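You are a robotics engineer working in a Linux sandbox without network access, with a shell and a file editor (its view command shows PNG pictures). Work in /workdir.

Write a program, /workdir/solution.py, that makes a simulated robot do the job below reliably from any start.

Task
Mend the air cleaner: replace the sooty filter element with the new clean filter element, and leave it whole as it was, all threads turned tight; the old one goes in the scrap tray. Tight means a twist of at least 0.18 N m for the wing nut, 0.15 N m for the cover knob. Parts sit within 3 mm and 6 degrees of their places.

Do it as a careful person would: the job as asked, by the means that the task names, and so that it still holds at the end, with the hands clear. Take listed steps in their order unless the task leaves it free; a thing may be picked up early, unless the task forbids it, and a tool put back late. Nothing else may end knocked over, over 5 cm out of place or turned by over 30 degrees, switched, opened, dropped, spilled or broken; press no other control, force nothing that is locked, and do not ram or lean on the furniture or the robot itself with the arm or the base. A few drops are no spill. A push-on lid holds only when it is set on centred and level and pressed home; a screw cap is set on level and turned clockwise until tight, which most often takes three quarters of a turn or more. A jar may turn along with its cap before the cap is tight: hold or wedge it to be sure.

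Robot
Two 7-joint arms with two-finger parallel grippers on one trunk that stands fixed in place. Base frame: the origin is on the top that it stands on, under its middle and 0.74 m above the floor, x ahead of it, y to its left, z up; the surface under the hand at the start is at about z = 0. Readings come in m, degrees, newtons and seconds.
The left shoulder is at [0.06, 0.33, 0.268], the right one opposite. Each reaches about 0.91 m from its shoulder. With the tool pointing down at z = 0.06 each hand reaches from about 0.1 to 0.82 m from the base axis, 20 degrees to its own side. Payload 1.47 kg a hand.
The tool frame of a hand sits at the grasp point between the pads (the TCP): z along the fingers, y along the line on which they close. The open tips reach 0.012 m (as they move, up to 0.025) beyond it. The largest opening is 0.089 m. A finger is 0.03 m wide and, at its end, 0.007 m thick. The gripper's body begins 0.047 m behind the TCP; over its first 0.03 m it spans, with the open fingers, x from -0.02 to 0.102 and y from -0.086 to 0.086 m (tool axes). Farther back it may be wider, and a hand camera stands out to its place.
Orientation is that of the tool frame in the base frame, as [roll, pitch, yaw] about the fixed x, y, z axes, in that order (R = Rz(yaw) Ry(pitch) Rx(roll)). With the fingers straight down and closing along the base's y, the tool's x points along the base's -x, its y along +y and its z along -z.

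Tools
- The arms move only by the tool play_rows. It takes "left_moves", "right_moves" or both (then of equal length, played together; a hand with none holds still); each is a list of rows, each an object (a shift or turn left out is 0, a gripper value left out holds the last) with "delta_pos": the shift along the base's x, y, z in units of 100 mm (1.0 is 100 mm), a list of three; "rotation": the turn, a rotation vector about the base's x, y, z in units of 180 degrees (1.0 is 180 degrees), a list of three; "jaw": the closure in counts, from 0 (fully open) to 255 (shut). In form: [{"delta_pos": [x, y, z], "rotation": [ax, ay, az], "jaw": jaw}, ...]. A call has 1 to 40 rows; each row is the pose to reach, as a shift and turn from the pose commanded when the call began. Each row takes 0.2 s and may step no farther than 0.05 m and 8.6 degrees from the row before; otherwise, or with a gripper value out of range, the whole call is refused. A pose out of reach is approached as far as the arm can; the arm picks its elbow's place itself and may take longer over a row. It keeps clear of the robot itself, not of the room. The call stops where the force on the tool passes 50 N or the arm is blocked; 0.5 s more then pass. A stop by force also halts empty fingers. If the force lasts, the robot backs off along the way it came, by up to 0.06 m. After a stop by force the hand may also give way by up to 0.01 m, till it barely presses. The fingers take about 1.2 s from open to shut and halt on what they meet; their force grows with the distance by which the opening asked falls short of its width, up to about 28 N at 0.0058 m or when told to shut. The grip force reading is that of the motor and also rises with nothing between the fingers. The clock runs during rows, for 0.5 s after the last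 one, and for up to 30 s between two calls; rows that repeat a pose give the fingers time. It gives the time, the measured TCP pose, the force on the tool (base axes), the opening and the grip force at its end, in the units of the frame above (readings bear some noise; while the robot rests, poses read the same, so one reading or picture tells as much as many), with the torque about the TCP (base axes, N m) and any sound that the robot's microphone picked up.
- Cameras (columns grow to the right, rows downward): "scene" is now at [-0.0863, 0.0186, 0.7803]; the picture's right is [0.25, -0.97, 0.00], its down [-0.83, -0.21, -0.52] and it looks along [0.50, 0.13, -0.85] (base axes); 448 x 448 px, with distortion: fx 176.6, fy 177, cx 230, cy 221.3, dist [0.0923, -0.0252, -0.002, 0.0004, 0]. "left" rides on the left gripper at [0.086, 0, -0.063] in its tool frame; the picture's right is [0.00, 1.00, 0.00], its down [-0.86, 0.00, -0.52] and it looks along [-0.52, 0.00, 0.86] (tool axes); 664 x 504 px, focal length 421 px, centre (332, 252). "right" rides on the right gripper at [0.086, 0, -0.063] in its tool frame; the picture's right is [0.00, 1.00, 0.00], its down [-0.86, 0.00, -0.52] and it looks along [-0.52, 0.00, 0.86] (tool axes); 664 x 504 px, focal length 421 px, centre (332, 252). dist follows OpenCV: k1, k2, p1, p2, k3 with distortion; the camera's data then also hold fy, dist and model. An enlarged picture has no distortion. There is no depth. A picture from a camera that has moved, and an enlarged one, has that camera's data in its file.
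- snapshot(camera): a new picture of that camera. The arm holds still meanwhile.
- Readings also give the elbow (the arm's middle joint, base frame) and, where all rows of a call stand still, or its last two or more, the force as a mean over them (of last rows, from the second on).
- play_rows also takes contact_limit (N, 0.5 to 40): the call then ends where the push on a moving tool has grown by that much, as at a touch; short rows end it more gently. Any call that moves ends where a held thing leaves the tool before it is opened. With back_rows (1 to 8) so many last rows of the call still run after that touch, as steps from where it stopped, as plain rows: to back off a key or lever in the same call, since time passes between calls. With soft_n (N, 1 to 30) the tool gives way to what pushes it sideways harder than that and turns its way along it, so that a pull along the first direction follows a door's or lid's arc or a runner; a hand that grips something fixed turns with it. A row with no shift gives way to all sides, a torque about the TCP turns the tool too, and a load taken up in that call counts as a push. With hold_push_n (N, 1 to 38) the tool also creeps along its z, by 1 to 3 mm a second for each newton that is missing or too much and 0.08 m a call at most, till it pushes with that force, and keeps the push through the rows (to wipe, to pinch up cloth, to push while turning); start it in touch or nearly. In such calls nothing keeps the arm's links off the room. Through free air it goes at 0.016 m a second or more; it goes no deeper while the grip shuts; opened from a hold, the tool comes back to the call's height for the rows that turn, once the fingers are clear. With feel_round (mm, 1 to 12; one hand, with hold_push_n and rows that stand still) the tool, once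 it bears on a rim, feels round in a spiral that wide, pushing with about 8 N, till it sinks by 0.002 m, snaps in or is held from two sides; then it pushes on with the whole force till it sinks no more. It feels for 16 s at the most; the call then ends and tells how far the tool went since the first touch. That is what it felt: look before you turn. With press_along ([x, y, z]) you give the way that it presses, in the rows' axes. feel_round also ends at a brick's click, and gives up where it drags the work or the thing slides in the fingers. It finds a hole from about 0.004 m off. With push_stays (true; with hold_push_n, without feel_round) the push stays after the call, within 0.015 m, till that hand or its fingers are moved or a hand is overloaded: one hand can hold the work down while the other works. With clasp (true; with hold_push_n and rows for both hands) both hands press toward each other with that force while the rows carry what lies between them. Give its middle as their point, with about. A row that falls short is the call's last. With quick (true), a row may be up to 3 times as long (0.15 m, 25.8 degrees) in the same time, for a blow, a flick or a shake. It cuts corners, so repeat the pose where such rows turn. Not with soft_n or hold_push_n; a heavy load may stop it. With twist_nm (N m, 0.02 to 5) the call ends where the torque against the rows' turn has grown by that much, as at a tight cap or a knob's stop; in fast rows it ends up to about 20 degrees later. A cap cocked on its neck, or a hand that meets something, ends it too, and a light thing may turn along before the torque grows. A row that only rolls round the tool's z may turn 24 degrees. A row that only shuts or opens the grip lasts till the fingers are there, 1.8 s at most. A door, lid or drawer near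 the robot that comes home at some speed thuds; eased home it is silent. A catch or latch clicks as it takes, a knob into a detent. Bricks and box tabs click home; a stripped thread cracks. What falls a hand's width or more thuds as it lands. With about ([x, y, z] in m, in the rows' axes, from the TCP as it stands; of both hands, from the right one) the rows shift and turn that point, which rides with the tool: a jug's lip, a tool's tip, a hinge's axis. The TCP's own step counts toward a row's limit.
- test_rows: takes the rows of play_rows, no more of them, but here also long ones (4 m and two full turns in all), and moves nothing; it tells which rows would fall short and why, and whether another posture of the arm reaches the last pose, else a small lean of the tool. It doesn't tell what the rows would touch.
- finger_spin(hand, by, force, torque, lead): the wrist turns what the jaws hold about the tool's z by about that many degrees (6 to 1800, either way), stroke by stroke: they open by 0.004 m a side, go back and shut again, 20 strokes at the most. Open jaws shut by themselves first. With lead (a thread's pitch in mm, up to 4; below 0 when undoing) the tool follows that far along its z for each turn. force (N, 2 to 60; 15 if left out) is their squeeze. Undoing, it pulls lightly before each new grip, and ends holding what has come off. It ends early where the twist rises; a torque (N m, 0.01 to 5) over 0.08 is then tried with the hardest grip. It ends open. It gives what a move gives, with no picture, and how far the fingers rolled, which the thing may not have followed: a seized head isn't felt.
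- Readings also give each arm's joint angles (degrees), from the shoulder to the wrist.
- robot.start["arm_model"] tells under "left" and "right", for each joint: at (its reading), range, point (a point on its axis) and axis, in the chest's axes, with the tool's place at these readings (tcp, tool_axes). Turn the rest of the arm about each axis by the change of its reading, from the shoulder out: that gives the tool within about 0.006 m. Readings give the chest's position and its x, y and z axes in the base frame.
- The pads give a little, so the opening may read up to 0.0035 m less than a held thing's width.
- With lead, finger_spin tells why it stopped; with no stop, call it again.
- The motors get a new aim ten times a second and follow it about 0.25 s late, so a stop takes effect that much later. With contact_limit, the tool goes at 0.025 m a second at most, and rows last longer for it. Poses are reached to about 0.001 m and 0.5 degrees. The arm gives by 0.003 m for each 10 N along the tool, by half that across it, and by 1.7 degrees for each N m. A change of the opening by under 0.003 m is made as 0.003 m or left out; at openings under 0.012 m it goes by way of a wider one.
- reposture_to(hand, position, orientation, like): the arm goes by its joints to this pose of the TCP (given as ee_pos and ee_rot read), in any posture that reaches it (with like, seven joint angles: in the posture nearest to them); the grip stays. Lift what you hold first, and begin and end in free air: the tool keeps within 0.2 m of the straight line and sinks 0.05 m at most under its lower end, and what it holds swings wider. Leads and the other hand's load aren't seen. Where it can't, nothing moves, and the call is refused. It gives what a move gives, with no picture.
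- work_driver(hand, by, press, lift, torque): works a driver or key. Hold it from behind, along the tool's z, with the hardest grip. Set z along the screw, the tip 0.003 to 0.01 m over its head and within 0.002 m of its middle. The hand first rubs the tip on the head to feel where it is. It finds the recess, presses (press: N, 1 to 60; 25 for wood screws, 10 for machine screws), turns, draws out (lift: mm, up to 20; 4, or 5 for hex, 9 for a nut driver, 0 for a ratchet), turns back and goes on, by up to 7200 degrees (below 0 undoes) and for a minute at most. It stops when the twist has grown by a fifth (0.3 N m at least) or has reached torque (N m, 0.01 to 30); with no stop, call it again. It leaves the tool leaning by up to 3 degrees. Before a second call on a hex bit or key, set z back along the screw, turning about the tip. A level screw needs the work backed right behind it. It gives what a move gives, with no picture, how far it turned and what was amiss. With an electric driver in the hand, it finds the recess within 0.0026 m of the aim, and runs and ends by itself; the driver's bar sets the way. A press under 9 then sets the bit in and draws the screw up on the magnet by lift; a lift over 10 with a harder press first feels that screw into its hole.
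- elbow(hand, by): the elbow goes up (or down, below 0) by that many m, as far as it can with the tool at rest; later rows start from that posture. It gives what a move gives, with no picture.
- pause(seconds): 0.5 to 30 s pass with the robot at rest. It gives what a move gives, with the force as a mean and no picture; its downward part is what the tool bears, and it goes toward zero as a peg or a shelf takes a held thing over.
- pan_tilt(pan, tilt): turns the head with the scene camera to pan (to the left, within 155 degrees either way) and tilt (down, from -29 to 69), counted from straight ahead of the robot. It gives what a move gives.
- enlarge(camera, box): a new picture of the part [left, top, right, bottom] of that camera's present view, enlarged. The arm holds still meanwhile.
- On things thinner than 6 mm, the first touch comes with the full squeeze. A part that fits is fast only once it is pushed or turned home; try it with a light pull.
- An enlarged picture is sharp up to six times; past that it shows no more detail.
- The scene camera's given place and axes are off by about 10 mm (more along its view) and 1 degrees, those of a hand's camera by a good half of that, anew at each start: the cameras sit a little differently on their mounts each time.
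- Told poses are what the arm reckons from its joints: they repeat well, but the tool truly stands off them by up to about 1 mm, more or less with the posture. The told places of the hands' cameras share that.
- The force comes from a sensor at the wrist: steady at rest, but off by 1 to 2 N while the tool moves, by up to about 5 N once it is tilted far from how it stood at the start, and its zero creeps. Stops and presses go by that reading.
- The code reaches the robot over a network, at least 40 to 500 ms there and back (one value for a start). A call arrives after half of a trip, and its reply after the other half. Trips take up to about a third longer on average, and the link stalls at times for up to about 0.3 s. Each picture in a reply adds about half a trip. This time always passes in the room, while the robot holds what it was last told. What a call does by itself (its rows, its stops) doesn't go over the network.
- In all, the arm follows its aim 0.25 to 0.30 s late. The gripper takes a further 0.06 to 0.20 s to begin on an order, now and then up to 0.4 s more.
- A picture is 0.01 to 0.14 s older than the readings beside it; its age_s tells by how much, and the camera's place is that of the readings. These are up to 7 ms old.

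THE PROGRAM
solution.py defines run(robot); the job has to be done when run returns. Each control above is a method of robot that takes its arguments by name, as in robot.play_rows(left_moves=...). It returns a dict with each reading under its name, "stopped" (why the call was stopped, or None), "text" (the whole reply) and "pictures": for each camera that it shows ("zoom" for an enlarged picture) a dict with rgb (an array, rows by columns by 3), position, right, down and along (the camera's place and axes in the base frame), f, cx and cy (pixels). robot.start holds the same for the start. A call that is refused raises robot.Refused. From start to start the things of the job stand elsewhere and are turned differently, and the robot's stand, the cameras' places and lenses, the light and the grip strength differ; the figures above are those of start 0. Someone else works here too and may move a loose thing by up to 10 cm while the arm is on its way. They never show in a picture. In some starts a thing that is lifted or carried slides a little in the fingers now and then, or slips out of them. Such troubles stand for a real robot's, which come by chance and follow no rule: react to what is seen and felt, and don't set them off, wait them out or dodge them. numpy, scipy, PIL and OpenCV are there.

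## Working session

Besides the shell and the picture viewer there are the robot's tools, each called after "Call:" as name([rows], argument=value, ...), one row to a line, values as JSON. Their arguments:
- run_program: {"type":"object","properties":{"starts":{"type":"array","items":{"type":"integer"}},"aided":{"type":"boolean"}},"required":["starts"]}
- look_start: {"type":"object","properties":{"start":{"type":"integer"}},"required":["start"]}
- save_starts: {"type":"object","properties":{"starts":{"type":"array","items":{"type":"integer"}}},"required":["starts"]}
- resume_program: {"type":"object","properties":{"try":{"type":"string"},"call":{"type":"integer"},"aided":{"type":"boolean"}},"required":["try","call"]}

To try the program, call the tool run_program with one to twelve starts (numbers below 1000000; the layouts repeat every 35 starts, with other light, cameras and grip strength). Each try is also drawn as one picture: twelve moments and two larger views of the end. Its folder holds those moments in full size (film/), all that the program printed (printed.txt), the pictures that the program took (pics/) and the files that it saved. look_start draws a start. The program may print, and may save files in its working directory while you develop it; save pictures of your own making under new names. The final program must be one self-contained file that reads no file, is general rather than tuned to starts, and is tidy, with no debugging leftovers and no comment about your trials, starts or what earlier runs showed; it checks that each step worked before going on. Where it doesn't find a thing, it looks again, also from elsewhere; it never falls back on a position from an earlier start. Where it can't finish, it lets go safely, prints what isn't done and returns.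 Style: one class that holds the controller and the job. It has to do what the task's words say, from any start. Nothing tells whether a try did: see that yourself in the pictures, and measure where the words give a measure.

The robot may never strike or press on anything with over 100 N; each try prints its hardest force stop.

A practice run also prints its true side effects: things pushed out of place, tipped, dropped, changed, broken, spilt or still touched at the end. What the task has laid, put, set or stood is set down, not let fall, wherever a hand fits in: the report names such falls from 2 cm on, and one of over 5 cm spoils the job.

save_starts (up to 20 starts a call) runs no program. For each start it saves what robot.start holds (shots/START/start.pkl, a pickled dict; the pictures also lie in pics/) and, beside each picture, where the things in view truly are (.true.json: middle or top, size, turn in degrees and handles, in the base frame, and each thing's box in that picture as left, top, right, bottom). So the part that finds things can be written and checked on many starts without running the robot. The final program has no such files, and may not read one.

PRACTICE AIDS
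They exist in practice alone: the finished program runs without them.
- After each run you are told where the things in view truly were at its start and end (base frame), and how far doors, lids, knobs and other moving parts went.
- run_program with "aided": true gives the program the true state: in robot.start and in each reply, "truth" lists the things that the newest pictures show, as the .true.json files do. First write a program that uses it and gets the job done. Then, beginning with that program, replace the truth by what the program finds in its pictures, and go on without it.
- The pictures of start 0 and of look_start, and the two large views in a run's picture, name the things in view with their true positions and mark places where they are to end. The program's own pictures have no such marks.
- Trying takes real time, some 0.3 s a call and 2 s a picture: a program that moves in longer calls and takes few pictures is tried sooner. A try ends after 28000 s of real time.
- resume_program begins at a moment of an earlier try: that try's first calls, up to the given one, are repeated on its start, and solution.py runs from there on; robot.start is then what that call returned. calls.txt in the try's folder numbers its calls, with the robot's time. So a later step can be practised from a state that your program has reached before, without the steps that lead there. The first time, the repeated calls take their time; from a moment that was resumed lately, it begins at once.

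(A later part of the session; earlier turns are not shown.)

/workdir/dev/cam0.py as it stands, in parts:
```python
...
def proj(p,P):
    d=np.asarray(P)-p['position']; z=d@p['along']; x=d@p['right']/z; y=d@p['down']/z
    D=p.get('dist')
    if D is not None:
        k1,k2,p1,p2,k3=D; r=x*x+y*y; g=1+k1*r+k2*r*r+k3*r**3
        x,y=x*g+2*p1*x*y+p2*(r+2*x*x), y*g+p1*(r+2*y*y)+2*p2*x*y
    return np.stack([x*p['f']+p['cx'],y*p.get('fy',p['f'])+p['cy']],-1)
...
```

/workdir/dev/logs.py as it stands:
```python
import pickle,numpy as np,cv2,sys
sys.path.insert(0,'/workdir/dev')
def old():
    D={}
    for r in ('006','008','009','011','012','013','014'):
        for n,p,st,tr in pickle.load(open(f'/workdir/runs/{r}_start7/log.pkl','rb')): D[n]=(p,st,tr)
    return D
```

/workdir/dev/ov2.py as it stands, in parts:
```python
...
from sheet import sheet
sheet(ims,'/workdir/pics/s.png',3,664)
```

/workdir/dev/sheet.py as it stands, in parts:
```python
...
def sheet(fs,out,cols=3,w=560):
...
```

Call:
run_program(starts=[0,1,4,5,7,9,13,15], aided=true)

```text
start 0: the program ran to its end; ended at 37 s after 15 calls; force stops 0; side effects: none; picture: runs/017_start0/film.png
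truly, at the start (base frame, m): clean filter element middle [0.006, 0.193, 0.024], turned 116.0 degrees; filter cover middle [0.15, -0.03, 0.123], turned -90.0 degrees; cover knob middle [0.15, -0.03, 0.176], turned -90.0 degrees; scrap tray top [0.175, 0.197, 0.004], turned -99.0 degrees; air cleaner leaflet middle [0.434, -0.025, 0.133], turned -94.0 degrees; scrap tray middle [0.175, 0.197, 0.013], turned -99.0 degrees
truly, at the end (base frame, m): clean filter element middle [0.006, 0.193, 0.024], turned 116.0 degrees; filter cover middle [0.15, -0.03, 0.123], turned -90.0 degrees; cover knob middle [0.15, -0.03, 0.176], turned -90.0 degrees; scrap tray top [0.175, 0.197, 0.004], turned -99.0 degrees

start 1: the program ran to its end; ended at 35 s after 15 calls; force stops 0; side effects: none; picture: runs/017_start1/film.png
truly, at the start (base frame, m): clean filter element middle [-0.007, 0.479, 0.024], turned 141.0 degrees; filter cover middle [0.15, 0.17, 0.123], turned -90.0 degrees; cover knob middle [0.15, 0.17, 0.176], turned -90.0 degrees; scrap tray top [0.287, 0.541, 0.004], turned -105.0 degrees; scrap tray middle [0.287, 0.541, 0.013], turned -105.0 degrees
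truly, at the end (base frame, m): clean filter element middle [-0.007, 0.479, 0.024], turned 141.0 degrees; filter cover middle [0.15, 0.17, 0.123], turned -90.0 degrees

start 4: the program ran to its end; ended at 35 s after 14 calls; force stops 0; side effects: none; picture: runs/017_start4/film.png
truly, at the start (base frame, m): clean filter element middle [0.205, -0.303, 0.024], turned -138.0 degrees; filter cover middle [0.1, -0.12, 0.123], turned 90.0 degrees; cover knob middle [0.1, -0.12, 0.176], turned 90.0 degrees; scrap tray top [0.079, -0.514, 0.004], turned 77.0 degrees
truly, at the end (base frame, m): clean filter element middle [0.205, -0.303, 0.024], turned -138.0 degrees; filter cover middle [0.1, -0.12, 0.123], turned 90.0 degrees; cover knob middle [0.1, -0.12, 0.176], turned 90.0 degrees; scrap tray top [0.079, -0.514, 0.004], turned 77.0 degrees

start 5: the program ran to its end; ended at 32 s after 14 calls; force stops 0; side effects: none; picture: runs/017_start5/film.png
truly, at the start (base frame, m): clean filter element middle [0.015, 0.21, 0.024], turned -63.0 degrees; filter cover middle [0.12, 0.12, 0.123], turned -135.0 degrees; cover knob middle [0.12, 0.12, 0.176], turned -135.0 degrees; scrap tray top [0.462, 0.301, 0.004], turned -107.0 degrees; air cleaner leaflet middle [0.239, -0.053, 0.133], turned -136.0 degrees
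truly, at the end (base frame, m): clean filter element middle [0.015, 0.21, 0.024], turned -63.0 degrees; filter cover middle [0.12, 0.12, 0.123], turned -135.0 degrees; cover knob middle [0.12, 0.12, 0.176], turned -135.0 degrees; scrap tray top [0.462, 0.301, 0.004], turned -107.0 degrees

start 7: the program ran to its end; ended at 29 s after 14 calls; force stops 0; side effects: none; picture: runs/017_start7/film.png
truly, at the start (base frame, m): clean filter element middle [0.512, -0.208, 0.024], turned -105.0 degrees; filter cover middle [0.4, -0.12, 0.123], turned 90.0 degrees; cover knob middle [0.4, -0.12, 0.176], turned 90.0 degrees; scrap tray top [0.45, -0.435, 0.004], turned 114.0 degrees; air cleaner leaflet middle [0.202, -0.032, 0.133], turned 78.0 degrees; scrap tray middle [0.45, -0.435, 0.013], turned 114.0 degrees
truly, at the end (base frame, m): clean filter element middle [0.512, -0.208, 0.024], turned -105.0 degrees; filter cover middle [0.4, -0.12, 0.123], turned 90.0 degrees; cover knob middle [0.4, -0.12, 0.176], turned 90.0 degrees; scrap tray top [0.45, -0.435, 0.004], turned 114.0 degrees

start 9: the program ran to its end; ended at 29 s after 14 calls; force stops 0; side effects: none; picture: runs/017_start9/film.png
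truly, at the start (base frame, m): clean filter element middle [0.145, -0.162, 0.024], turned 173.0 degrees; filter cover middle [0.05, 0.13, 0.123], turned 90.0 degrees; cover knob middle [0.05, 0.13, 0.176], turned 90.0 degrees; scrap tray top [0.177, -0.016, 0.004], turned -40.0 degrees
truly, at the end (base frame, m): clean filter element middle [0.145, -0.162, 0.024], turned 173.0 degrees; filter cover middle [0.05, 0.13, 0.123], turned 90.0 degrees; cover knob middle [0.05, 0.13, 0.176], turned 90.0 degrees; scrap tray top [0.177, -0.016, 0.004], turned -40.0 degrees

start 13: the program ran to its end; ended at 34 s after 14 calls; force stops 0; side effects: none; picture: runs/017_start13/film.png
truly, at the start (base frame, m): clean filter element middle [0.177, 0.027, 0.024], turned -131.0 degrees; filter cover middle [0.05, 0.13, 0.123], turned 90.0 degrees; cover knob middle [0.05, 0.13, 0.176], turned 90.0 degrees; scrap tray top [0.004, -0.153, 0.004], turned 98.0 degrees
truly, at the end (base frame, m): clean filter element middle [0.177, 0.027, 0.024], turned -131.0 degrees; filter cover middle [0.05, 0.13, 0.123], turned 90.0 degrees; cover knob middle [0.05, 0.13, 0.176], turned 90.0 degrees; scrap tray top [0.004, -0.153, 0.004], turned 98.0 degrees

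start 15: the program ran to its end; ended at 31 s after 14 calls; force stops 0; side effects: none; picture: runs/017_start15/film.png
truly, at the start (base frame, m): clean filter element middle [0.182, -0.471, 0.024], turned 60.0 degrees; filter cover middle [0.05, -0.17, 0.123], turned 90.0 degrees; cover knob middle [0.05, -0.17, 0.176], turned 90.0 degrees; scrap tray top [0.025, -0.571, 0.004], turned 102.0 degrees
truly, at the end (base frame, m): clean filter element middle [0.182, -0.471, 0.024], turned 60.0 degrees; filter cover middle [0.05, -0.17, 0.123], turned 90.0 degrees; cover knob middle [0.05, -0.17, 0.176], turned 90.0 degrees; scrap tray top [0.025, -0.571, 0.004], turned 102.0 degrees
```

```bash
cd /workdir; cat runs/017_start0/out.txt; grep -c False runs/017*/out.txt; cat >> dev/logs.py <<'E'
def load(run):
    L=pickle.load(open(f'/workdir/runs/{run}/log.pkl','rb'))
    for e in L: e['pic']['rgb']=cv2.imdecode(np.frombuffer(e['pic']['rgb'],'u1'),1)
    return L
def truths(L):
    T={}
    for e in L:
        for t in e['truth'] or []:
            if 'centre' in t: T[t['name']]=t
    return T
E
python3 - <<'E'
import sys; sys.path.insert(0,'dev')
from logs import *; from sheet import sheet
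ims=[]
for s in (0,1,4,5,7,13):
    for e in load(f'017_start{s}'):
        im=e['pic']['rgb'][...,::-1].copy(); cv2.putText(im,f"{s} {e['hand']} {e['tag']}",(4,30),0,1,(255,255,0),2); ims.append(im)
sheet(ims,'pics/s.png',6,332)
E
```

```text
   reposture_to 4.5 None []
left [ 0.24  0.62  0.46 25.  ] True [-62.0, -20.4, 2.7, 98.6, 1.0, 102.1, -34.2] 3.9
   play_rows 6.1 None []
   reposture_to 9.1 None []
right [  0.24  -0.62   0.46 -25.  ] True [-59.6, -20.5, 0.9, 98.6, 0.5, 102.1, -33.6] 5.2
   reposture_to 13.2 None []
left [ 0.52  0.14  0.48 10.  ] True [21.4, 15.0, 1.4, 55.2, -0.5, 110.0, 32.9] 3.2
   reposture_to 18.1 None []
left [ 0.17  0.    0.48 90.  ] True [59.2, -18.1, 9.0, 92.8, 2.9, 104.9, 158.4] 3.4
   reposture_to 23.4 None []
left [ 0.24  0.62  0.46 25.  ] True [-59.7, -20.7, 1.0, 98.8, 0.6, 101.9, -33.3] 4.6
   reposture_to 26.9 None []
right [  0.52  -0.14   0.48 -10.  ] True [20.9, 14.6, 2.1, 55.7, -0.8, 109.6, 32.7] 3.2
   reposture_to 31.8 None []
right [  0.17  -0.     0.48 -90.  ] True [65.1, -17.9, 4.6, 92.8, 1.6, 104.9, 159.8] 3.6
   reposture_to 37.2 None []
right [  0.24  -0.62   0.46 -25.  ] True [-59.1, -20.5, 0.6, 98.6, 0.4, 102.0, -33.3] 3.7
runs/017_start0/out.txt:0
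runs/017_start1/out.txt:0
runs/017_start13/out.txt:0
runs/017_start15/out.txt:0
runs/017_start4/out.txt:0
runs/017_start5/out.txt:0
runs/017_start7/out.txt:0
runs/017_start9/out.txt:0
```

View /workdir/pics/s.png

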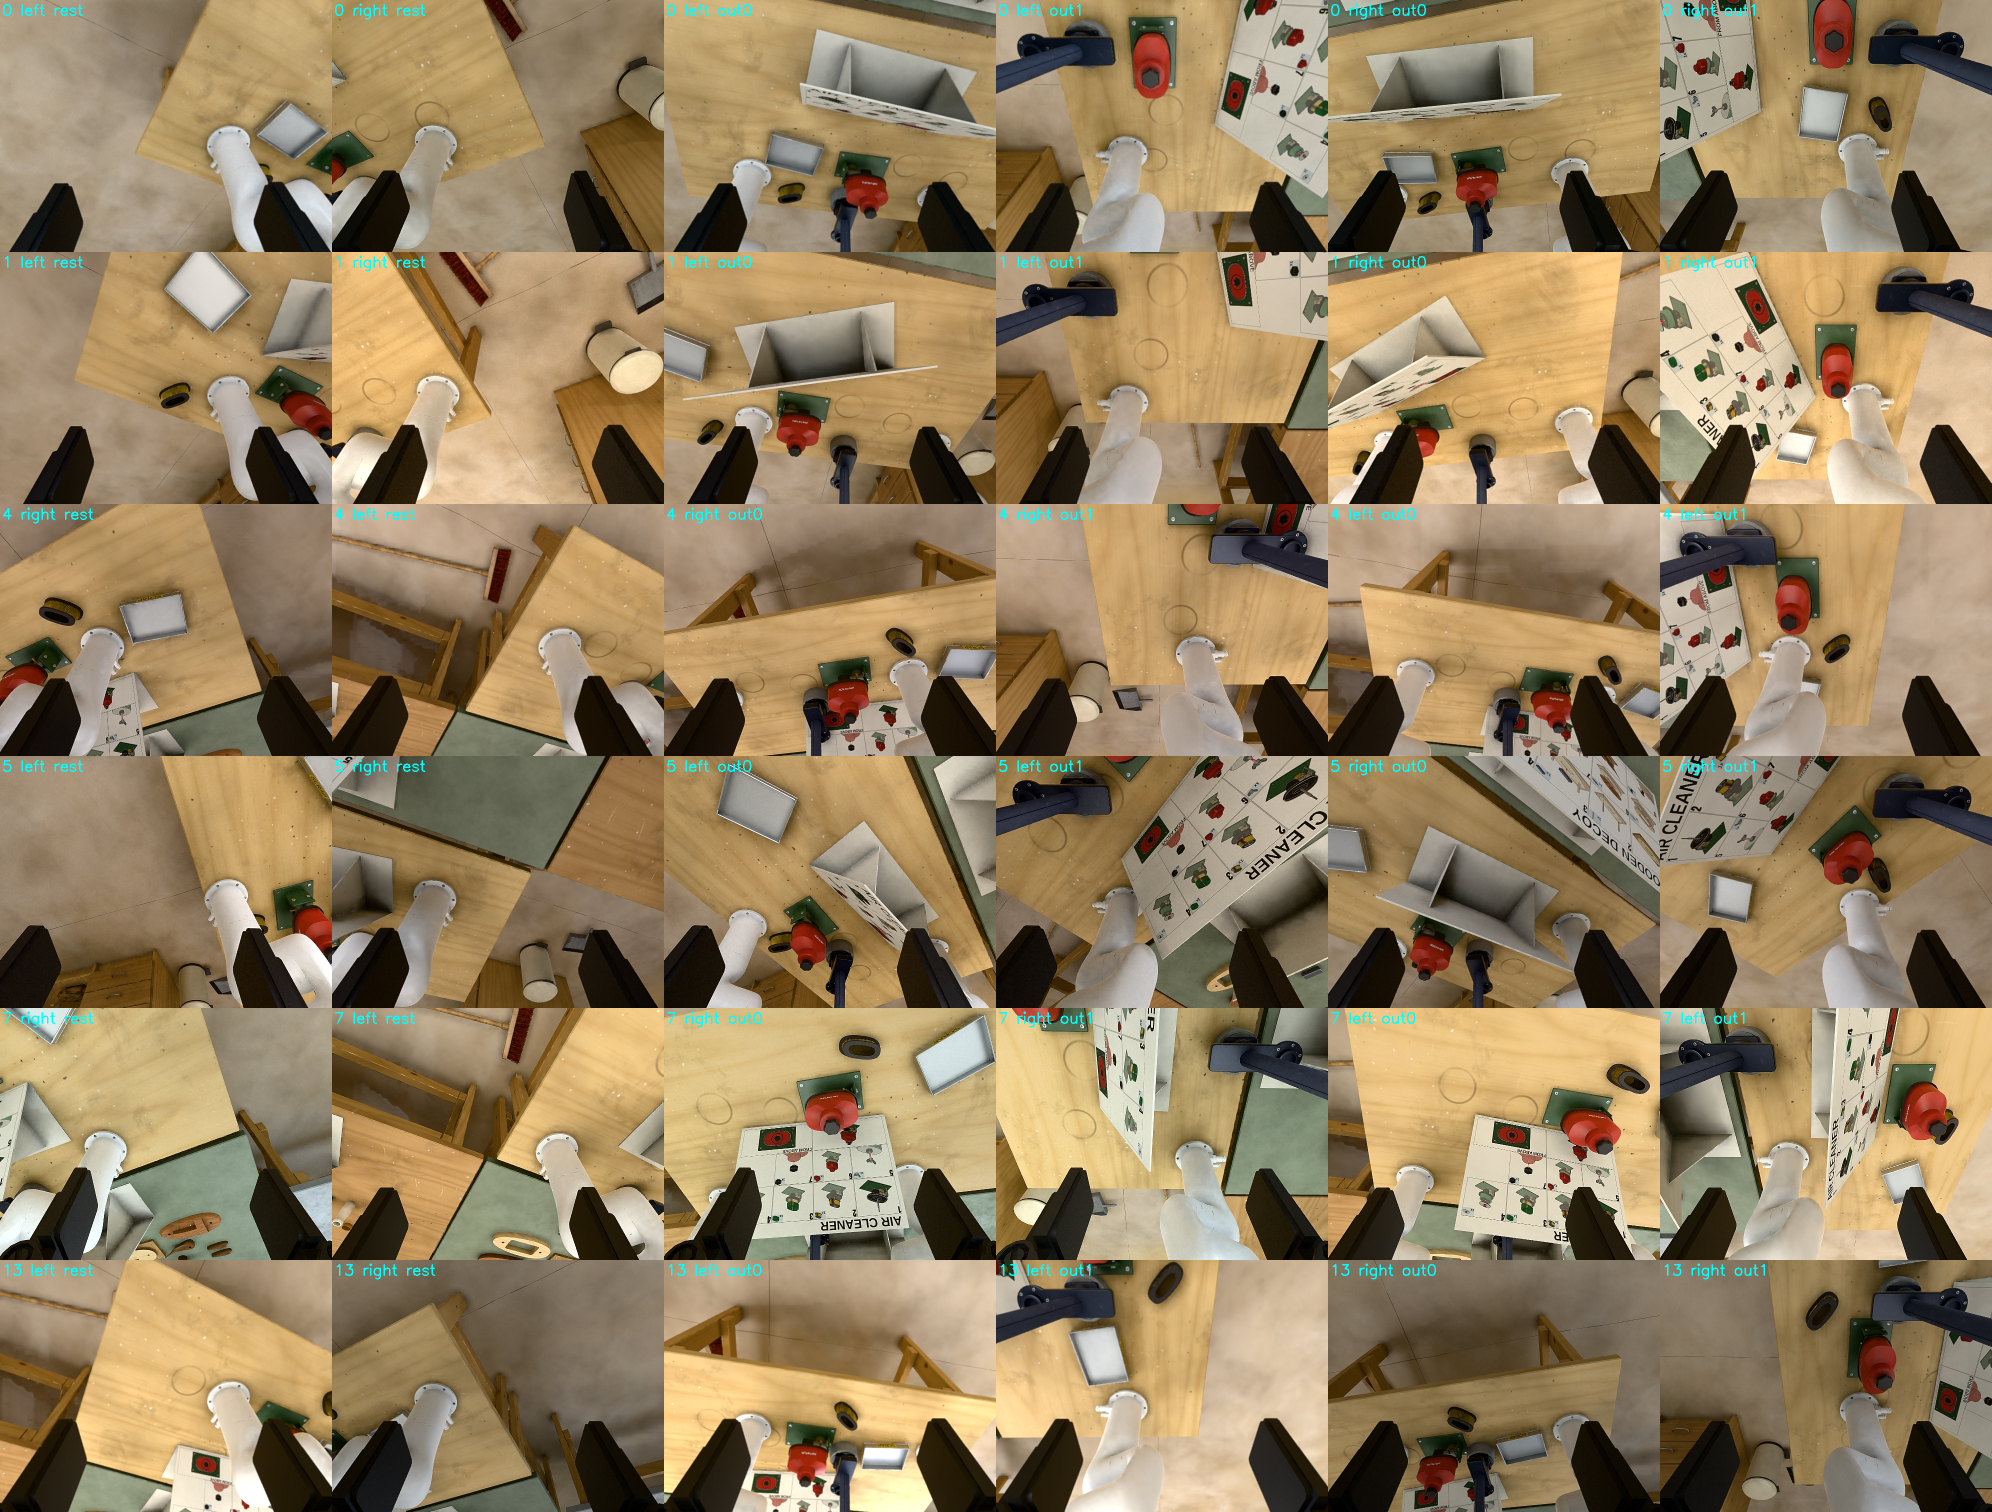

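Call:
run_program(starts=[2,3,6,8,10,11,12,14,16,17,18,19], aided=true)

```text
start 2: the program ran to its end; ended at 31 s after 14 calls; force stops 0; side effects: none; picture: runs/018_start2/film.png
truly, at the start (base frame, m): clean filter element middle [0.019, 0.183, 0.024], turned -140.0 degrees; filter cover middle [0.15, -0.03, 0.123], turned -90.0 degrees; cover knob middle [0.15, -0.03, 0.176], turned -90.0 degrees; air cleaner leaflet middle [0.415, -0.012, 0.133], turned -79.0 degrees; scrap tray middle [0.219, 0.359, 0.013], turned -94.0 degrees
truly, at the end (base frame, m): clean filter element middle [0.019, 0.183, 0.024], turned -140.0 degrees; filter cover middle [0.15, -0.03, 0.123], turned -90.0 degrees; cover knob middle [0.15, -0.03, 0.176], turned -90.0 degrees

start 3: the program ran to its end; ended at 35 s after 14 calls; force stops 0; side effects: none; picture: runs/018_start3/film.png
truly, at the start (base frame, m): clean filter element middle [0.088, 0.151, 0.024], turned -56.0 degrees; filter cover middle [0.15, -0.03, 0.123], turned -90.0 degrees; cover knob middle [0.15, -0.03, 0.176], turned -90.0 degrees; scrap tray top [0.267, 0.283, 0.004], turned -85.0 degrees; air cleaner leaflet middle [0.423, -0.108, 0.133], turned -76.0 degrees; scrap tray middle [0.267, 0.283, 0.013], turned -85.0 degrees
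truly, at the end (base frame, m): clean filter element middle [0.088, 0.151, 0.024], turned -56.0 degrees; filter cover middle [0.15, -0.03, 0.123], turned -90.0 degrees; cover knob middle [0.15, -0.03, 0.176], turned -90.0 degrees; scrap tray top [0.267, 0.283, 0.004], turned -85.0 degrees

start 6: the program ran to its end; ended at 32 s after 14 calls; force stops 0; side effects: none; picture: runs/018_start6/film.png
truly, at the start (base frame, m): clean filter element middle [0.232, 0.016, 0.024], turned 167.0 degrees; filter cover middle [0.1, 0.18, 0.123], turned 90.0 degrees; cover knob middle [0.1, 0.18, 0.176], turned 90.0 degrees; scrap tray top [0.206, -0.211, 0.004], turned 70.0 degrees
truly, at the end (base frame, m): clean filter element middle [0.232, 0.016, 0.024], turned 167.0 degrees; filter cover middle [0.1, 0.18, 0.123], turned 90.0 degrees; cover knob middle [0.1, 0.18, 0.176], turned 90.0 degrees; scrap tray top [0.206, -0.211, 0.004], turned 70.0 degrees

start 8: the program ran to its end; ended at 35 s after 14 calls; force stops 0; side effects: none; picture: runs/018_start8/film.png
truly, at the start (base frame, m): clean filter element middle [0.241, 0.204, 0.024], turned 78.0 degrees; filter cover middle [0.1, 0.18, 0.123], turned 90.0 degrees; cover knob middle [0.1, 0.18, 0.176], turned 90.0 degrees; scrap tray top [0.193, -0.094, 0.004], turned -127.0 degrees; scrap tray middle [0.193, -0.094, 0.013], turned -127.0 degrees
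truly, at the end (base frame, m): clean filter element middle [0.241, 0.204, 0.024], turned 78.0 degrees; filter cover middle [0.1, 0.18, 0.123], turned 90.0 degrees; cover knob middle [0.1, 0.18, 0.176], turned 90.0 degrees; scrap tray top [0.193, -0.094, 0.004], turned -127.0 degrees

start 10: the program ran to its end; ended at 27 s after 14 calls; force stops 0; side effects: none; picture: runs/018_start10/film.png
truly, at the start (base frame, m): clean filter element middle [0.024, 0.162, 0.024], turned 83.0 degrees; filter cover middle [0.15, -0.13, 0.123], turned -90.0 degrees; cover knob middle [0.15, -0.13, 0.176], turned -90.0 degrees; scrap tray top [0.163, 0.128, 0.004], turned -85.0 degrees; air cleaner leaflet middle [0.39, -0.223, 0.133], turned -74.0 degrees; scrap tray middle [0.163, 0.128, 0.013], turned -85.0 degrees
truly, at the end (base frame, m): clean filter element middle [0.024, 0.162, 0.024], turned 83.0 degrees; filter cover middle [0.15, -0.13, 0.123], turned -90.0 degrees; cover knob middle [0.15, -0.13, 0.176], turned -90.0 degrees; scrap tray top [0.163, 0.128, 0.004], turned -85.0 degrees

start 11: the program ran to its end; ended at 32 s after 14 calls; force stops 0; side effects: none; picture: runs/018_start11/film.png
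truly, at the start (base frame, m): clean filter element middle [0.049, 0.2, 0.024], turned 31.0 degrees; filter cover middle [0.15, 0.07, 0.123], turned -90.0 degrees; cover knob middle [0.15, 0.07, 0.176], turned -90.0 degrees; scrap tray top [0.212, 0.354, 0.004], turned -87.0 degrees; air cleaner leaflet middle [0.395, -0.036, 0.133], turned -99.0 degrees
truly, at the end (base frame, m): clean filter element middle [0.049, 0.2, 0.024], turned 31.0 degrees; filter cover middle [0.15, 0.07, 0.123], turned -90.0 degrees; cover knob middle [0.15, 0.07, 0.176], turned -90.0 degrees; scrap tray top [0.212, 0.354, 0.004], turned -87.0 degrees

start 12: the program ran to its end; ended at 32 s after 14 calls; force stops 0; side effects: none; picture: runs/018_start12/film.png
truly, at the start (base frame, m): clean filter element middle [0.197, -0.324, 0.024], turned 79.0 degrees; filter cover middle [0.1, -0.12, 0.123], turned 90.0 degrees; cover knob middle [0.1, -0.12, 0.176], turned 90.0 degrees; scrap tray top [0.06, -0.519, 0.004], turned 111.0 degrees
truly, at the end (base frame, m): clean filter element middle [0.197, -0.324, 0.024], turned 79.0 degrees; filter cover middle [0.1, -0.12, 0.123], turned 90.0 degrees; cover knob middle [0.1, -0.12, 0.176], turned 90.0 degrees; scrap tray top [0.06, -0.519, 0.004], turned 111.0 degrees

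start 14: the program ran to its end; ended at 32 s after 14 calls; force stops 0; side effects: cleaner leaflet is still touched; picture: runs/018_start14/film.png
truly, at the start (base frame, m): clean filter element middle [0.229, 0.226, 0.024], turned 134.0 degrees; filter cover middle [0.085, 0.085, 0.123], turned -135.0 degrees; cover knob middle [0.085, 0.085, 0.176], turned -135.0 degrees; scrap tray top [0.42, 0.299, 0.004], turned -159.0 degrees; air cleaner leaflet middle [0.238, -0.101, 0.133], turned -125.0 degrees
truly, at the end (base frame, m): clean filter element middle [0.229, 0.226, 0.024], turned 134.0 degrees; filter cover middle [0.085, 0.085, 0.123], turned -135.0 degrees; cover knob middle [0.085, 0.085, 0.176], turned -135.0 degrees; scrap tray top [0.42, 0.299, 0.004], turned -159.0 degrees

start 16: the program ran to its end; ended at 30 s after 14 calls; force stops 0; side effects: none; picture: runs/018_start16/film.png
truly, at the start (base frame, m): clean filter element middle [0.024, 0.211, 0.024], turned 133.0 degrees; filter cover middle [0.15, -0.03, 0.123], turned -90.0 degrees; cover knob middle [0.15, -0.03, 0.176], turned -90.0 degrees; air cleaner leaflet middle [0.4, -0.082, 0.133], turned -74.0 degrees; scrap tray middle [0.225, 0.373, 0.013], turned -109.0 degrees
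truly, at the end (base frame, m): clean filter element middle [0.024, 0.211, 0.024], turned 133.0 degrees; filter cover middle [0.15, -0.03, 0.123], turned -90.0 degrees; cover knob middle [0.15, -0.03, 0.176], turned -90.0 degrees

start 17: the program ran to its end; ended at 34 s after 15 calls; force stops 0; side effects: none; picture: runs/018_start17/film.png
truly, at the start (base frame, m): clean filter element middle [0.198, 0.054, 0.024], turned -112.0 degrees; filter cover middle [0.1, 0.18, 0.123], turned 90.0 degrees; cover knob middle [0.1, 0.18, 0.176], turned 90.0 degrees; scrap tray top [0.176, -0.118, 0.004], turned -99.0 degrees; scrap tray middle [0.176, -0.118, 0.013], turned -99.0 degrees
truly, at the end (base frame, m): clean filter element middle [0.198, 0.054, 0.024], turned -112.0 degrees; filter cover middle [0.1, 0.18, 0.123], turned 90.0 degrees; cover knob middle [0.1, 0.18, 0.176], turned 90.0 degrees; scrap tray top [0.176, -0.118, 0.004], turned -99.0 degrees

start 18: the program ran to its end; ended at 31 s after 15 calls; force stops 0; side effects: none; picture: runs/018_start18/film.png
truly, at the start (base frame, m): clean filter element middle [0.197, -0.313, 0.024], turned -22.0 degrees; filter cover middle [0.05, -0.17, 0.123], turned 90.0 degrees; cover knob middle [0.05, -0.17, 0.176], turned 90.0 degrees
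truly, at the end (base frame, m): clean filter element middle [0.197, -0.313, 0.024], turned -22.0 degrees; filter cover middle [0.05, -0.17, 0.123], turned 90.0 degrees; cover knob middle [0.05, -0.17, 0.176], turned 90.0 degrees; scrap tray top [0.032, -0.567, 0.004], turned 71.0 degrees

start 19: the program ran to its end; ended at 32 s after 15 calls; force stops 0; side effects: none; picture: runs/018_start19/film.png
truly, at the start (base frame, m): clean filter element middle [0.526, -0.399, 0.024], turned 47.0 degrees; filter cover middle [0.4, -0.12, 0.123], turned 90.0 degrees; cover knob middle [0.4, -0.12, 0.176], turned 90.0 degrees; scrap tray top [0.363, -0.376, 0.004], turned 56.0 degrees; air cleaner leaflet middle [0.195, 0.004, 0.133], turned 83.0 degrees; scrap tray middle [0.363, -0.376, 0.013], turned 56.0 degrees
truly, at the end (base frame, m): clean filter element middle [0.526, -0.399, 0.024], turned 47.0 degrees; filter cover middle [0.4, -0.12, 0.123], turned 90.0 degrees; cover knob middle [0.4, -0.12, 0.176], turned 90.0 degrees; scrap tray top [0.363, -0.376, 0.004], turned 56.0 degrees
```

Call:
run_program(starts=[20,21,22,23,24,25,26,27,28,29,30,31], aided=true)

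```text
start 20: the program ran to its end; ended at 33 s after 15 calls; force stops 0; side effects: none; picture: runs/019_start20/film.png
truly, at the start (base frame, m): clean filter element middle [0.251, 0.109, 0.024], turned -64.0 degrees; filter cover middle [0.1, 0.18, 0.123], turned 90.0 degrees; cover knob middle [0.1, 0.18, 0.176], turned 90.0 degrees; scrap tray top [0.172, -0.072, 0.004], turned 167.0 degrees; scrap tray middle [0.172, -0.072, 0.013], turned 167.0 degrees
truly, at the end (base frame, m): clean filter element middle [0.251, 0.109, 0.024], turned -64.0 degrees; filter cover middle [0.1, 0.18, 0.123], turned 90.0 degrees; cover knob middle [0.1, 0.18, 0.176], turned 90.0 degrees; scrap tray top [0.172, -0.072, 0.004], turned 167.0 degrees

start 21: the program ran to its end; ended at 36 s after 14 calls; force stops 0; side effects: none; picture: runs/019_start21/film.png
truly, at the start (base frame, m): clean filter element middle [0.197, -0.139, 0.024], turned 105.0 degrees; filter cover middle [0.05, -0.17, 0.123], turned 90.0 degrees; cover knob middle [0.05, -0.17, 0.176], turned 90.0 degrees; scrap tray top [0.206, -0.404, 0.004], turned 73.0 degrees; scrap tray middle [0.206, -0.404, 0.013], turned 73.0 degrees
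truly, at the end (base frame, m): clean filter element middle [0.197, -0.139, 0.024], turned 105.0 degrees; filter cover middle [0.05, -0.17, 0.123], turned 90.0 degrees; cover knob middle [0.05, -0.17, 0.176], turned 90.0 degrees; scrap tray top [0.206, -0.404, 0.004], turned 73.0 degrees

start 22: the program ran to its end; ended at 32 s after 14 calls; force stops 0; side effects: none; picture: runs/019_start22/film.png
truly, at the start (base frame, m): clean filter element middle [0.483, 0.021, 0.024], turned 57.0 degrees; filter cover middle [0.4, 0.18, 0.123], turned 90.0 degrees; cover knob middle [0.4, 0.18, 0.176], turned 90.0 degrees; scrap tray top [0.3, -0.217, 0.004], turned 88.0 degrees; air cleaner leaflet middle [0.228, 0.148, 0.133], turned 93.0 degrees
truly, at the end (base frame, m): clean filter element middle [0.483, 0.021, 0.024], turned 57.0 degrees; filter cover middle [0.4, 0.18, 0.123], turned 90.0 degrees; cover knob middle [0.4, 0.18, 0.176], turned 90.0 degrees; scrap tray top [0.3, -0.217, 0.004], turned 88.0 degrees

start 23: the program ran to its end; ended at 35 s after 14 calls; force stops 0; side effects: none; picture: runs/019_start23/film.png
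truly, at the start (base frame, m): clean filter element middle [0.2, -0.305, 0.024], turned -126.0 degrees; filter cover middle [0.1, -0.17, 0.123], turned 90.0 degrees; cover knob middle [0.1, -0.17, 0.176], turned 90.0 degrees; scrap tray top [0.203, -0.574, 0.004], turned 96.0 degrees
truly, at the end (base frame, m): clean filter element middle [0.2, -0.305, 0.024], turned -126.0 degrees; filter cover middle [0.1, -0.17, 0.123], turned 90.0 degrees; cover knob middle [0.1, -0.17, 0.176], turned 90.0 degrees; scrap tray top [0.203, -0.574, 0.004], turned 96.0 degrees

start 24: the program ran to its end; ended at 31 s after 14 calls; force stops 0; side effects: none; picture: runs/019_start24/film.png
truly, at the start (base frame, m): clean filter element middle [0.061, 0.178, 0.024], turned 130.0 degrees; filter cover middle [0.15, -0.03, 0.123], turned -90.0 degrees; cover knob middle [0.15, -0.03, 0.176], turned -90.0 degrees; scrap tray top [0.228, 0.249, 0.004], turned -113.0 degrees; air cleaner leaflet middle [0.44, 0.07, 0.133], turned -87.0 degrees
truly, at the end (base frame, m): clean filter element middle [0.061, 0.178, 0.024], turned 130.0 degrees; filter cover middle [0.15, -0.03, 0.123], turned -90.0 degrees; cover knob middle [0.15, -0.03, 0.176], turned -90.0 degrees; scrap tray top [0.228, 0.249, 0.004], turned -113.0 degrees

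start 25: the program ran to its end; ended at 34 s after 14 calls; force stops 0; side effects: none; picture: runs/019_start25/film.png
truly, at the start (base frame, m): clean filter element middle [0.2, -0.281, 0.024], turned 75.0 degrees; filter cover middle [0.05, -0.17, 0.123], turned 90.0 degrees; cover knob middle [0.05, -0.17, 0.176], turned 90.0 degrees; scrap tray top [0.072, -0.523, 0.004], turned 92.0 degrees
truly, at the end (base frame, m): clean filter element middle [0.2, -0.281, 0.024], turned 75.0 degrees; filter cover middle [0.05, -0.17, 0.123], turned 90.0 degrees; cover knob middle [0.05, -0.17, 0.176], turned 90.0 degrees; scrap tray top [0.072, -0.523, 0.004], turned 92.0 degrees

start 26: the program ran to its end; ended at 28 s after 14 calls; force stops 0; side effects: none; picture: runs/019_start26/film.png
truly, at the start (base frame, m): clean filter element middle [0.378, 0.006, 0.024], turned 2.0 degrees; filter cover middle [0.35, 0.13, 0.123], turned 90.0 degrees; cover knob middle [0.35, 0.13, 0.176], turned 90.0 degrees; scrap tray top [0.44, -0.171, 0.004], turned -73.0 degrees; air cleaner leaflet middle [0.182, 0.006, 0.133], turned 90.0 degrees; scrap tray middle [0.44, -0.171, 0.013], turned -73.0 degrees
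truly, at the end (base frame, m): clean filter element middle [0.378, 0.006, 0.024], turned 2.0 degrees; filter cover middle [0.35, 0.13, 0.123], turned 90.0 degrees; cover knob middle [0.35, 0.13, 0.176], turned 90.0 degrees; scrap tray top [0.44, -0.171, 0.004], turned -73.0 degrees

start 27: the program ran to its end; ended at 35 s after 14 calls; force stops 0; side effects: none; picture: runs/019_start27/film.png
truly, at the start (base frame, m): clean filter element middle [0.568, -0.024, 0.024], turned -118.0 degrees; filter cover middle [0.4, 0.08, 0.123], turned 90.0 degrees; cover knob middle [0.4, 0.08, 0.176], turned 90.0 degrees; scrap tray top [0.252, -0.307, 0.004], turned 108.0 degrees; air cleaner leaflet middle [0.217, 0.087, 0.133], turned 92.0 degrees
truly, at the end (base frame, m): clean filter element middle [0.568, -0.024, 0.024], turned -118.0 degrees; filter cover middle [0.4, 0.08, 0.123], turned 90.0 degrees; cover knob middle [0.4, 0.08, 0.176], turned 90.0 degrees; scrap tray top [0.252, -0.307, 0.004], turned 108.0 degrees

start 28: the program ran to its end; ended at 35 s after 15 calls; force stops 0; side effects: none; picture: runs/019_start28/film.png
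truly, at the start (base frame, m): clean filter element middle [0.056, 0.183, 0.024], turned -68.0 degrees; filter cover middle [0.15, -0.03, 0.123], turned -90.0 degrees; cover knob middle [0.15, -0.03, 0.176], turned -90.0 degrees; scrap tray top [0.204, 0.301, 0.004], turned -71.0 degrees; air cleaner leaflet middle [0.447, 0.01, 0.133], turned -98.0 degrees; scrap tray middle [0.204, 0.301, 0.013], turned -71.0 degrees
truly, at the end (base frame, m): clean filter element middle [0.056, 0.183, 0.024], turned -68.0 degrees; filter cover middle [0.15, -0.03, 0.123], turned -90.0 degrees; cover knob middle [0.15, -0.03, 0.176], turned -90.0 degrees; scrap tray top [0.204, 0.301, 0.004], turned -71.0 degrees

start 29: the program ran to its end; ended at 30 s after 14 calls; force stops 0; side effects: none; picture: runs/019_start29/film.png
truly, at the start (base frame, m): clean filter element middle [0.258, -0.117, 0.024], turned 179.0 degrees; filter cover middle [0.1, 0.18, 0.123], turned 90.0 degrees; cover knob middle [0.1, 0.18, 0.176], turned 90.0 degrees; scrap tray top [0.128, -0.048, 0.004], turned 92.0 degrees
truly, at the end (base frame, m): clean filter element middle [0.258, -0.117, 0.024], turned 179.0 degrees; filter cover middle [0.1, 0.18, 0.123], turned 90.0 degrees; cover knob middle [0.1, 0.18, 0.176], turned 90.0 degrees; scrap tray top [0.128, -0.048, 0.004], turned 92.0 degrees

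start 30: the program ran to its end; ended at 29 s after 14 calls; force stops 0; side effects: none; picture: runs/019_start30/film.png
truly, at the start (base frame, m): clean filter element middle [0.222, -0.123, 0.024], turned 75.0 degrees; filter cover middle [0.05, 0.13, 0.123], turned 90.0 degrees; cover knob middle [0.05, 0.13, 0.176], turned 90.0 degrees; scrap tray top [0.046, -0.161, 0.004], turned 96.0 degrees
truly, at the end (base frame, m): clean filter element middle [0.222, -0.123, 0.024], turned 75.0 degrees; filter cover middle [0.05, 0.13, 0.123], turned 90.0 degrees; cover knob middle [0.05, 0.13, 0.176], turned 90.0 degrees; scrap tray top [0.046, -0.161, 0.004], turned 96.0 degrees

start 31: the program ran to its end; ended at 36 s after 14 calls; force stops 0; side effects: none; picture: runs/019_start31/film.png
truly, at the start (base frame, m): clean filter element middle [0.001, 0.197, 0.024], turned 119.0 degrees; filter cover middle [0.15, 0.07, 0.123], turned -90.0 degrees; cover knob middle [0.15, 0.07, 0.176], turned -90.0 degrees; scrap tray top [0.222, 0.327, 0.004], turned -85.0 degrees; air cleaner leaflet middle [0.411, 0.011, 0.133], turned -89.0 degrees; scrap tray middle [0.222, 0.327, 0.013], turned -85.0 degrees
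truly, at the end (base frame, m): clean filter element middle [0.001, 0.197, 0.024], turned 119.0 degrees; filter cover middle [0.15, 0.07, 0.123], turned -90.0 degrees; cover knob middle [0.15, 0.07, 0.176], turned -90.0 degrees; scrap tray top [0.222, 0.327, 0.004], turned -85.0 degrees
```

Call:
run_program(starts=[32,33,34], aided=true)

```text
start 32: the program ran to its end; ended at 31 s after 14 calls; force stops 0; side effects: none; picture: runs/020_start32/film.png
truly, at the start (base frame, m): clean filter element middle [0.189, -0.288, 0.024], turned 26.0 degrees; filter cover middle [0.05, -0.17, 0.123], turned 90.0 degrees; cover knob middle [0.05, -0.17, 0.176], turned 90.0 degrees; scrap tray top [0.095, -0.574, 0.004], turned 101.0 degrees
truly, at the end (base frame, m): clean filter element middle [0.189, -0.288, 0.024], turned 26.0 degrees; filter cover middle [0.05, -0.17, 0.123], turned 90.0 degrees; cover knob middle [0.05, -0.17, 0.176], turned 90.0 degrees; scrap tray top [0.095, -0.574, 0.004], turned 101.0 degrees

start 33: the program ran to its end; ended at 30 s after 15 calls; force stops 0; side effects: none; picture: runs/020_start33/film.png
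truly, at the start (base frame, m): clean filter element middle [0.513, -0.066, 0.024], turned 20.0 degrees; filter cover middle [0.4, 0.08, 0.123], turned 90.0 degrees; cover knob middle [0.4, 0.08, 0.176], turned 90.0 degrees; scrap tray top [0.454, -0.316, 0.004], turned 117.0 degrees; air cleaner leaflet middle [0.194, -0.044, 0.133], turned 92.0 degrees
truly, at the end (base frame, m): clean filter element middle [0.513, -0.066, 0.024], turned 20.0 degrees; filter cover middle [0.4, 0.08, 0.123], turned 90.0 degrees; cover knob middle [0.4, 0.08, 0.176], turned 90.0 degrees; scrap tray top [0.454, -0.316, 0.004], turned 117.0 degrees

start 34: the program ran to its end; ended at 30 s after 14 calls; force stops 0; side effects: none; picture: runs/020_start34/film.png
truly, at the start (base frame, m): clean filter element middle [0.008, 0.086, 0.024], turned 1.0 degrees; filter cover middle [0.15, -0.13, 0.123], turned -90.0 degrees; cover knob middle [0.15, -0.13, 0.176], turned -90.0 degrees; scrap tray top [0.183, 0.092, 0.004], turned 118.0 degrees; air cleaner leaflet middle [0.46, -0.193, 0.133], turned -91.0 degrees; scrap tray middle [0.183, 0.092, 0.013], turned 118.0 degrees
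truly, at the end (base frame, m): clean filter element middle [0.008, 0.086, 0.024], turned 1.0 degrees; filter cover middle [0.15, -0.13, 0.123], turned -90.0 degrees; cover knob middle [0.15, -0.13, 0.176], turned -90.0 degrees; scrap tray top [0.183, 0.092, 0.004], turned 118.0 degrees
```

```bash
cd /workdir; python3 - <<'E'
import sys,glob,pickle; sys.path.insert(0,'dev')
from logs import *; from sheet import sheet; from cam0 import *
T={}
for s in range(35):
    r=[d for d in glob.glob(f'runs/0[12]*_start{s}') if 17<=int(d[5:8])<=20][0][5:]
    T[s]=truths(load(r)); T[s]['run']=r
    t=T[s]; print(s,[ (t[k]['centre'][:2],t[k]['yaw']) if k in t else None for k in ('air cleaner leaflet',)], [k for k in t if k not in('run','air cleaner leaflet','filter cover','cover knob','scrap tray','clean filter element')],end='; ')
pickle.dump(T,open('dev/truth.pkl','wb'))
from scipy.spatial.transform import Rotation as Rot
ims=[]
for s,k in ((0,2),(0,3),(7,2),(7,3),(5,2),(1,4)):
    e=load(T[s]['run'])[k]; t=T[s]['air cleaner leaflet']; R=Rot.from_euler('z',t['yaw'],degrees=True).as_matrix(); c=np.array(t['centre'])*[1,1,0]
    im=e['pic']['rgb'][...,::-1].copy()
    for P,col in (([[-.21,-.0965,0],[.21,-.0965,0],[.21,.03,.265],[-.21,.03,.265]],(0,0,255)),([[-.18,-.0965,0],[.18,-.0965,0],[.18,.0965,0],[-.18,.0965,0]],(255,0,0))):
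        cv2.polylines(im,[proj(e['pic'],np.array(P)@R.T+c).astype('i4')],True,col,1,cv2.LINE_AA)
    ims.append(im)
sheet(ims,'pics/s.png',3,664)
E
```

```text
0 [([0.434, -0.025], -94.0)] []; 1 [([0.369, 0.151], -71.0)] []; 2 [([0.415, -0.012], -79.0)] []; 3 [([0.423, -0.108], -76.0)] []; 4 [None] []; 5 [([0.269, -0.068], -128.0)] ['wooden decoy leaflet']; 6 [None] []; 7 [([0.238, -0.048], 87.0)] []; 8 [None] []; 9 [None] []; 10 [([0.39, -0.223], -74.0)] []; 11 [([0.395, -0.036], -99.0)] []; 12 [None] []; 13 [None] []; 14 [([0.244, -0.114], -122.0)] ['wooden decoy leaflet']; 15 [None] []; 16 [([0.4, -0.082], -74.0)] []; 17 [None] []; 18 [None] []; 19 [([0.195, 0.004], 83.0)] []; 20 [None] []; 21 [None] []; 22 [([0.239, 0.154], 90.0)] []; 23 [None] []; 24 [([0.44, 0.07], -87.0)] []; 25 [None] []; 26 [([0.187, 0.007], 88.0)] []; 27 [([0.233, 0.095], 88.0)] []; 28 [([0.447, 0.01], -98.0)] []; 29 [None] []; 30 [None] []; 31 [([0.411, 0.011], -89.0)] []; 32 [None] []; 33 [([0.21, -0.05], 97.0)] []; 34 [([0.46, -0.193], -91.0)] []; 
```

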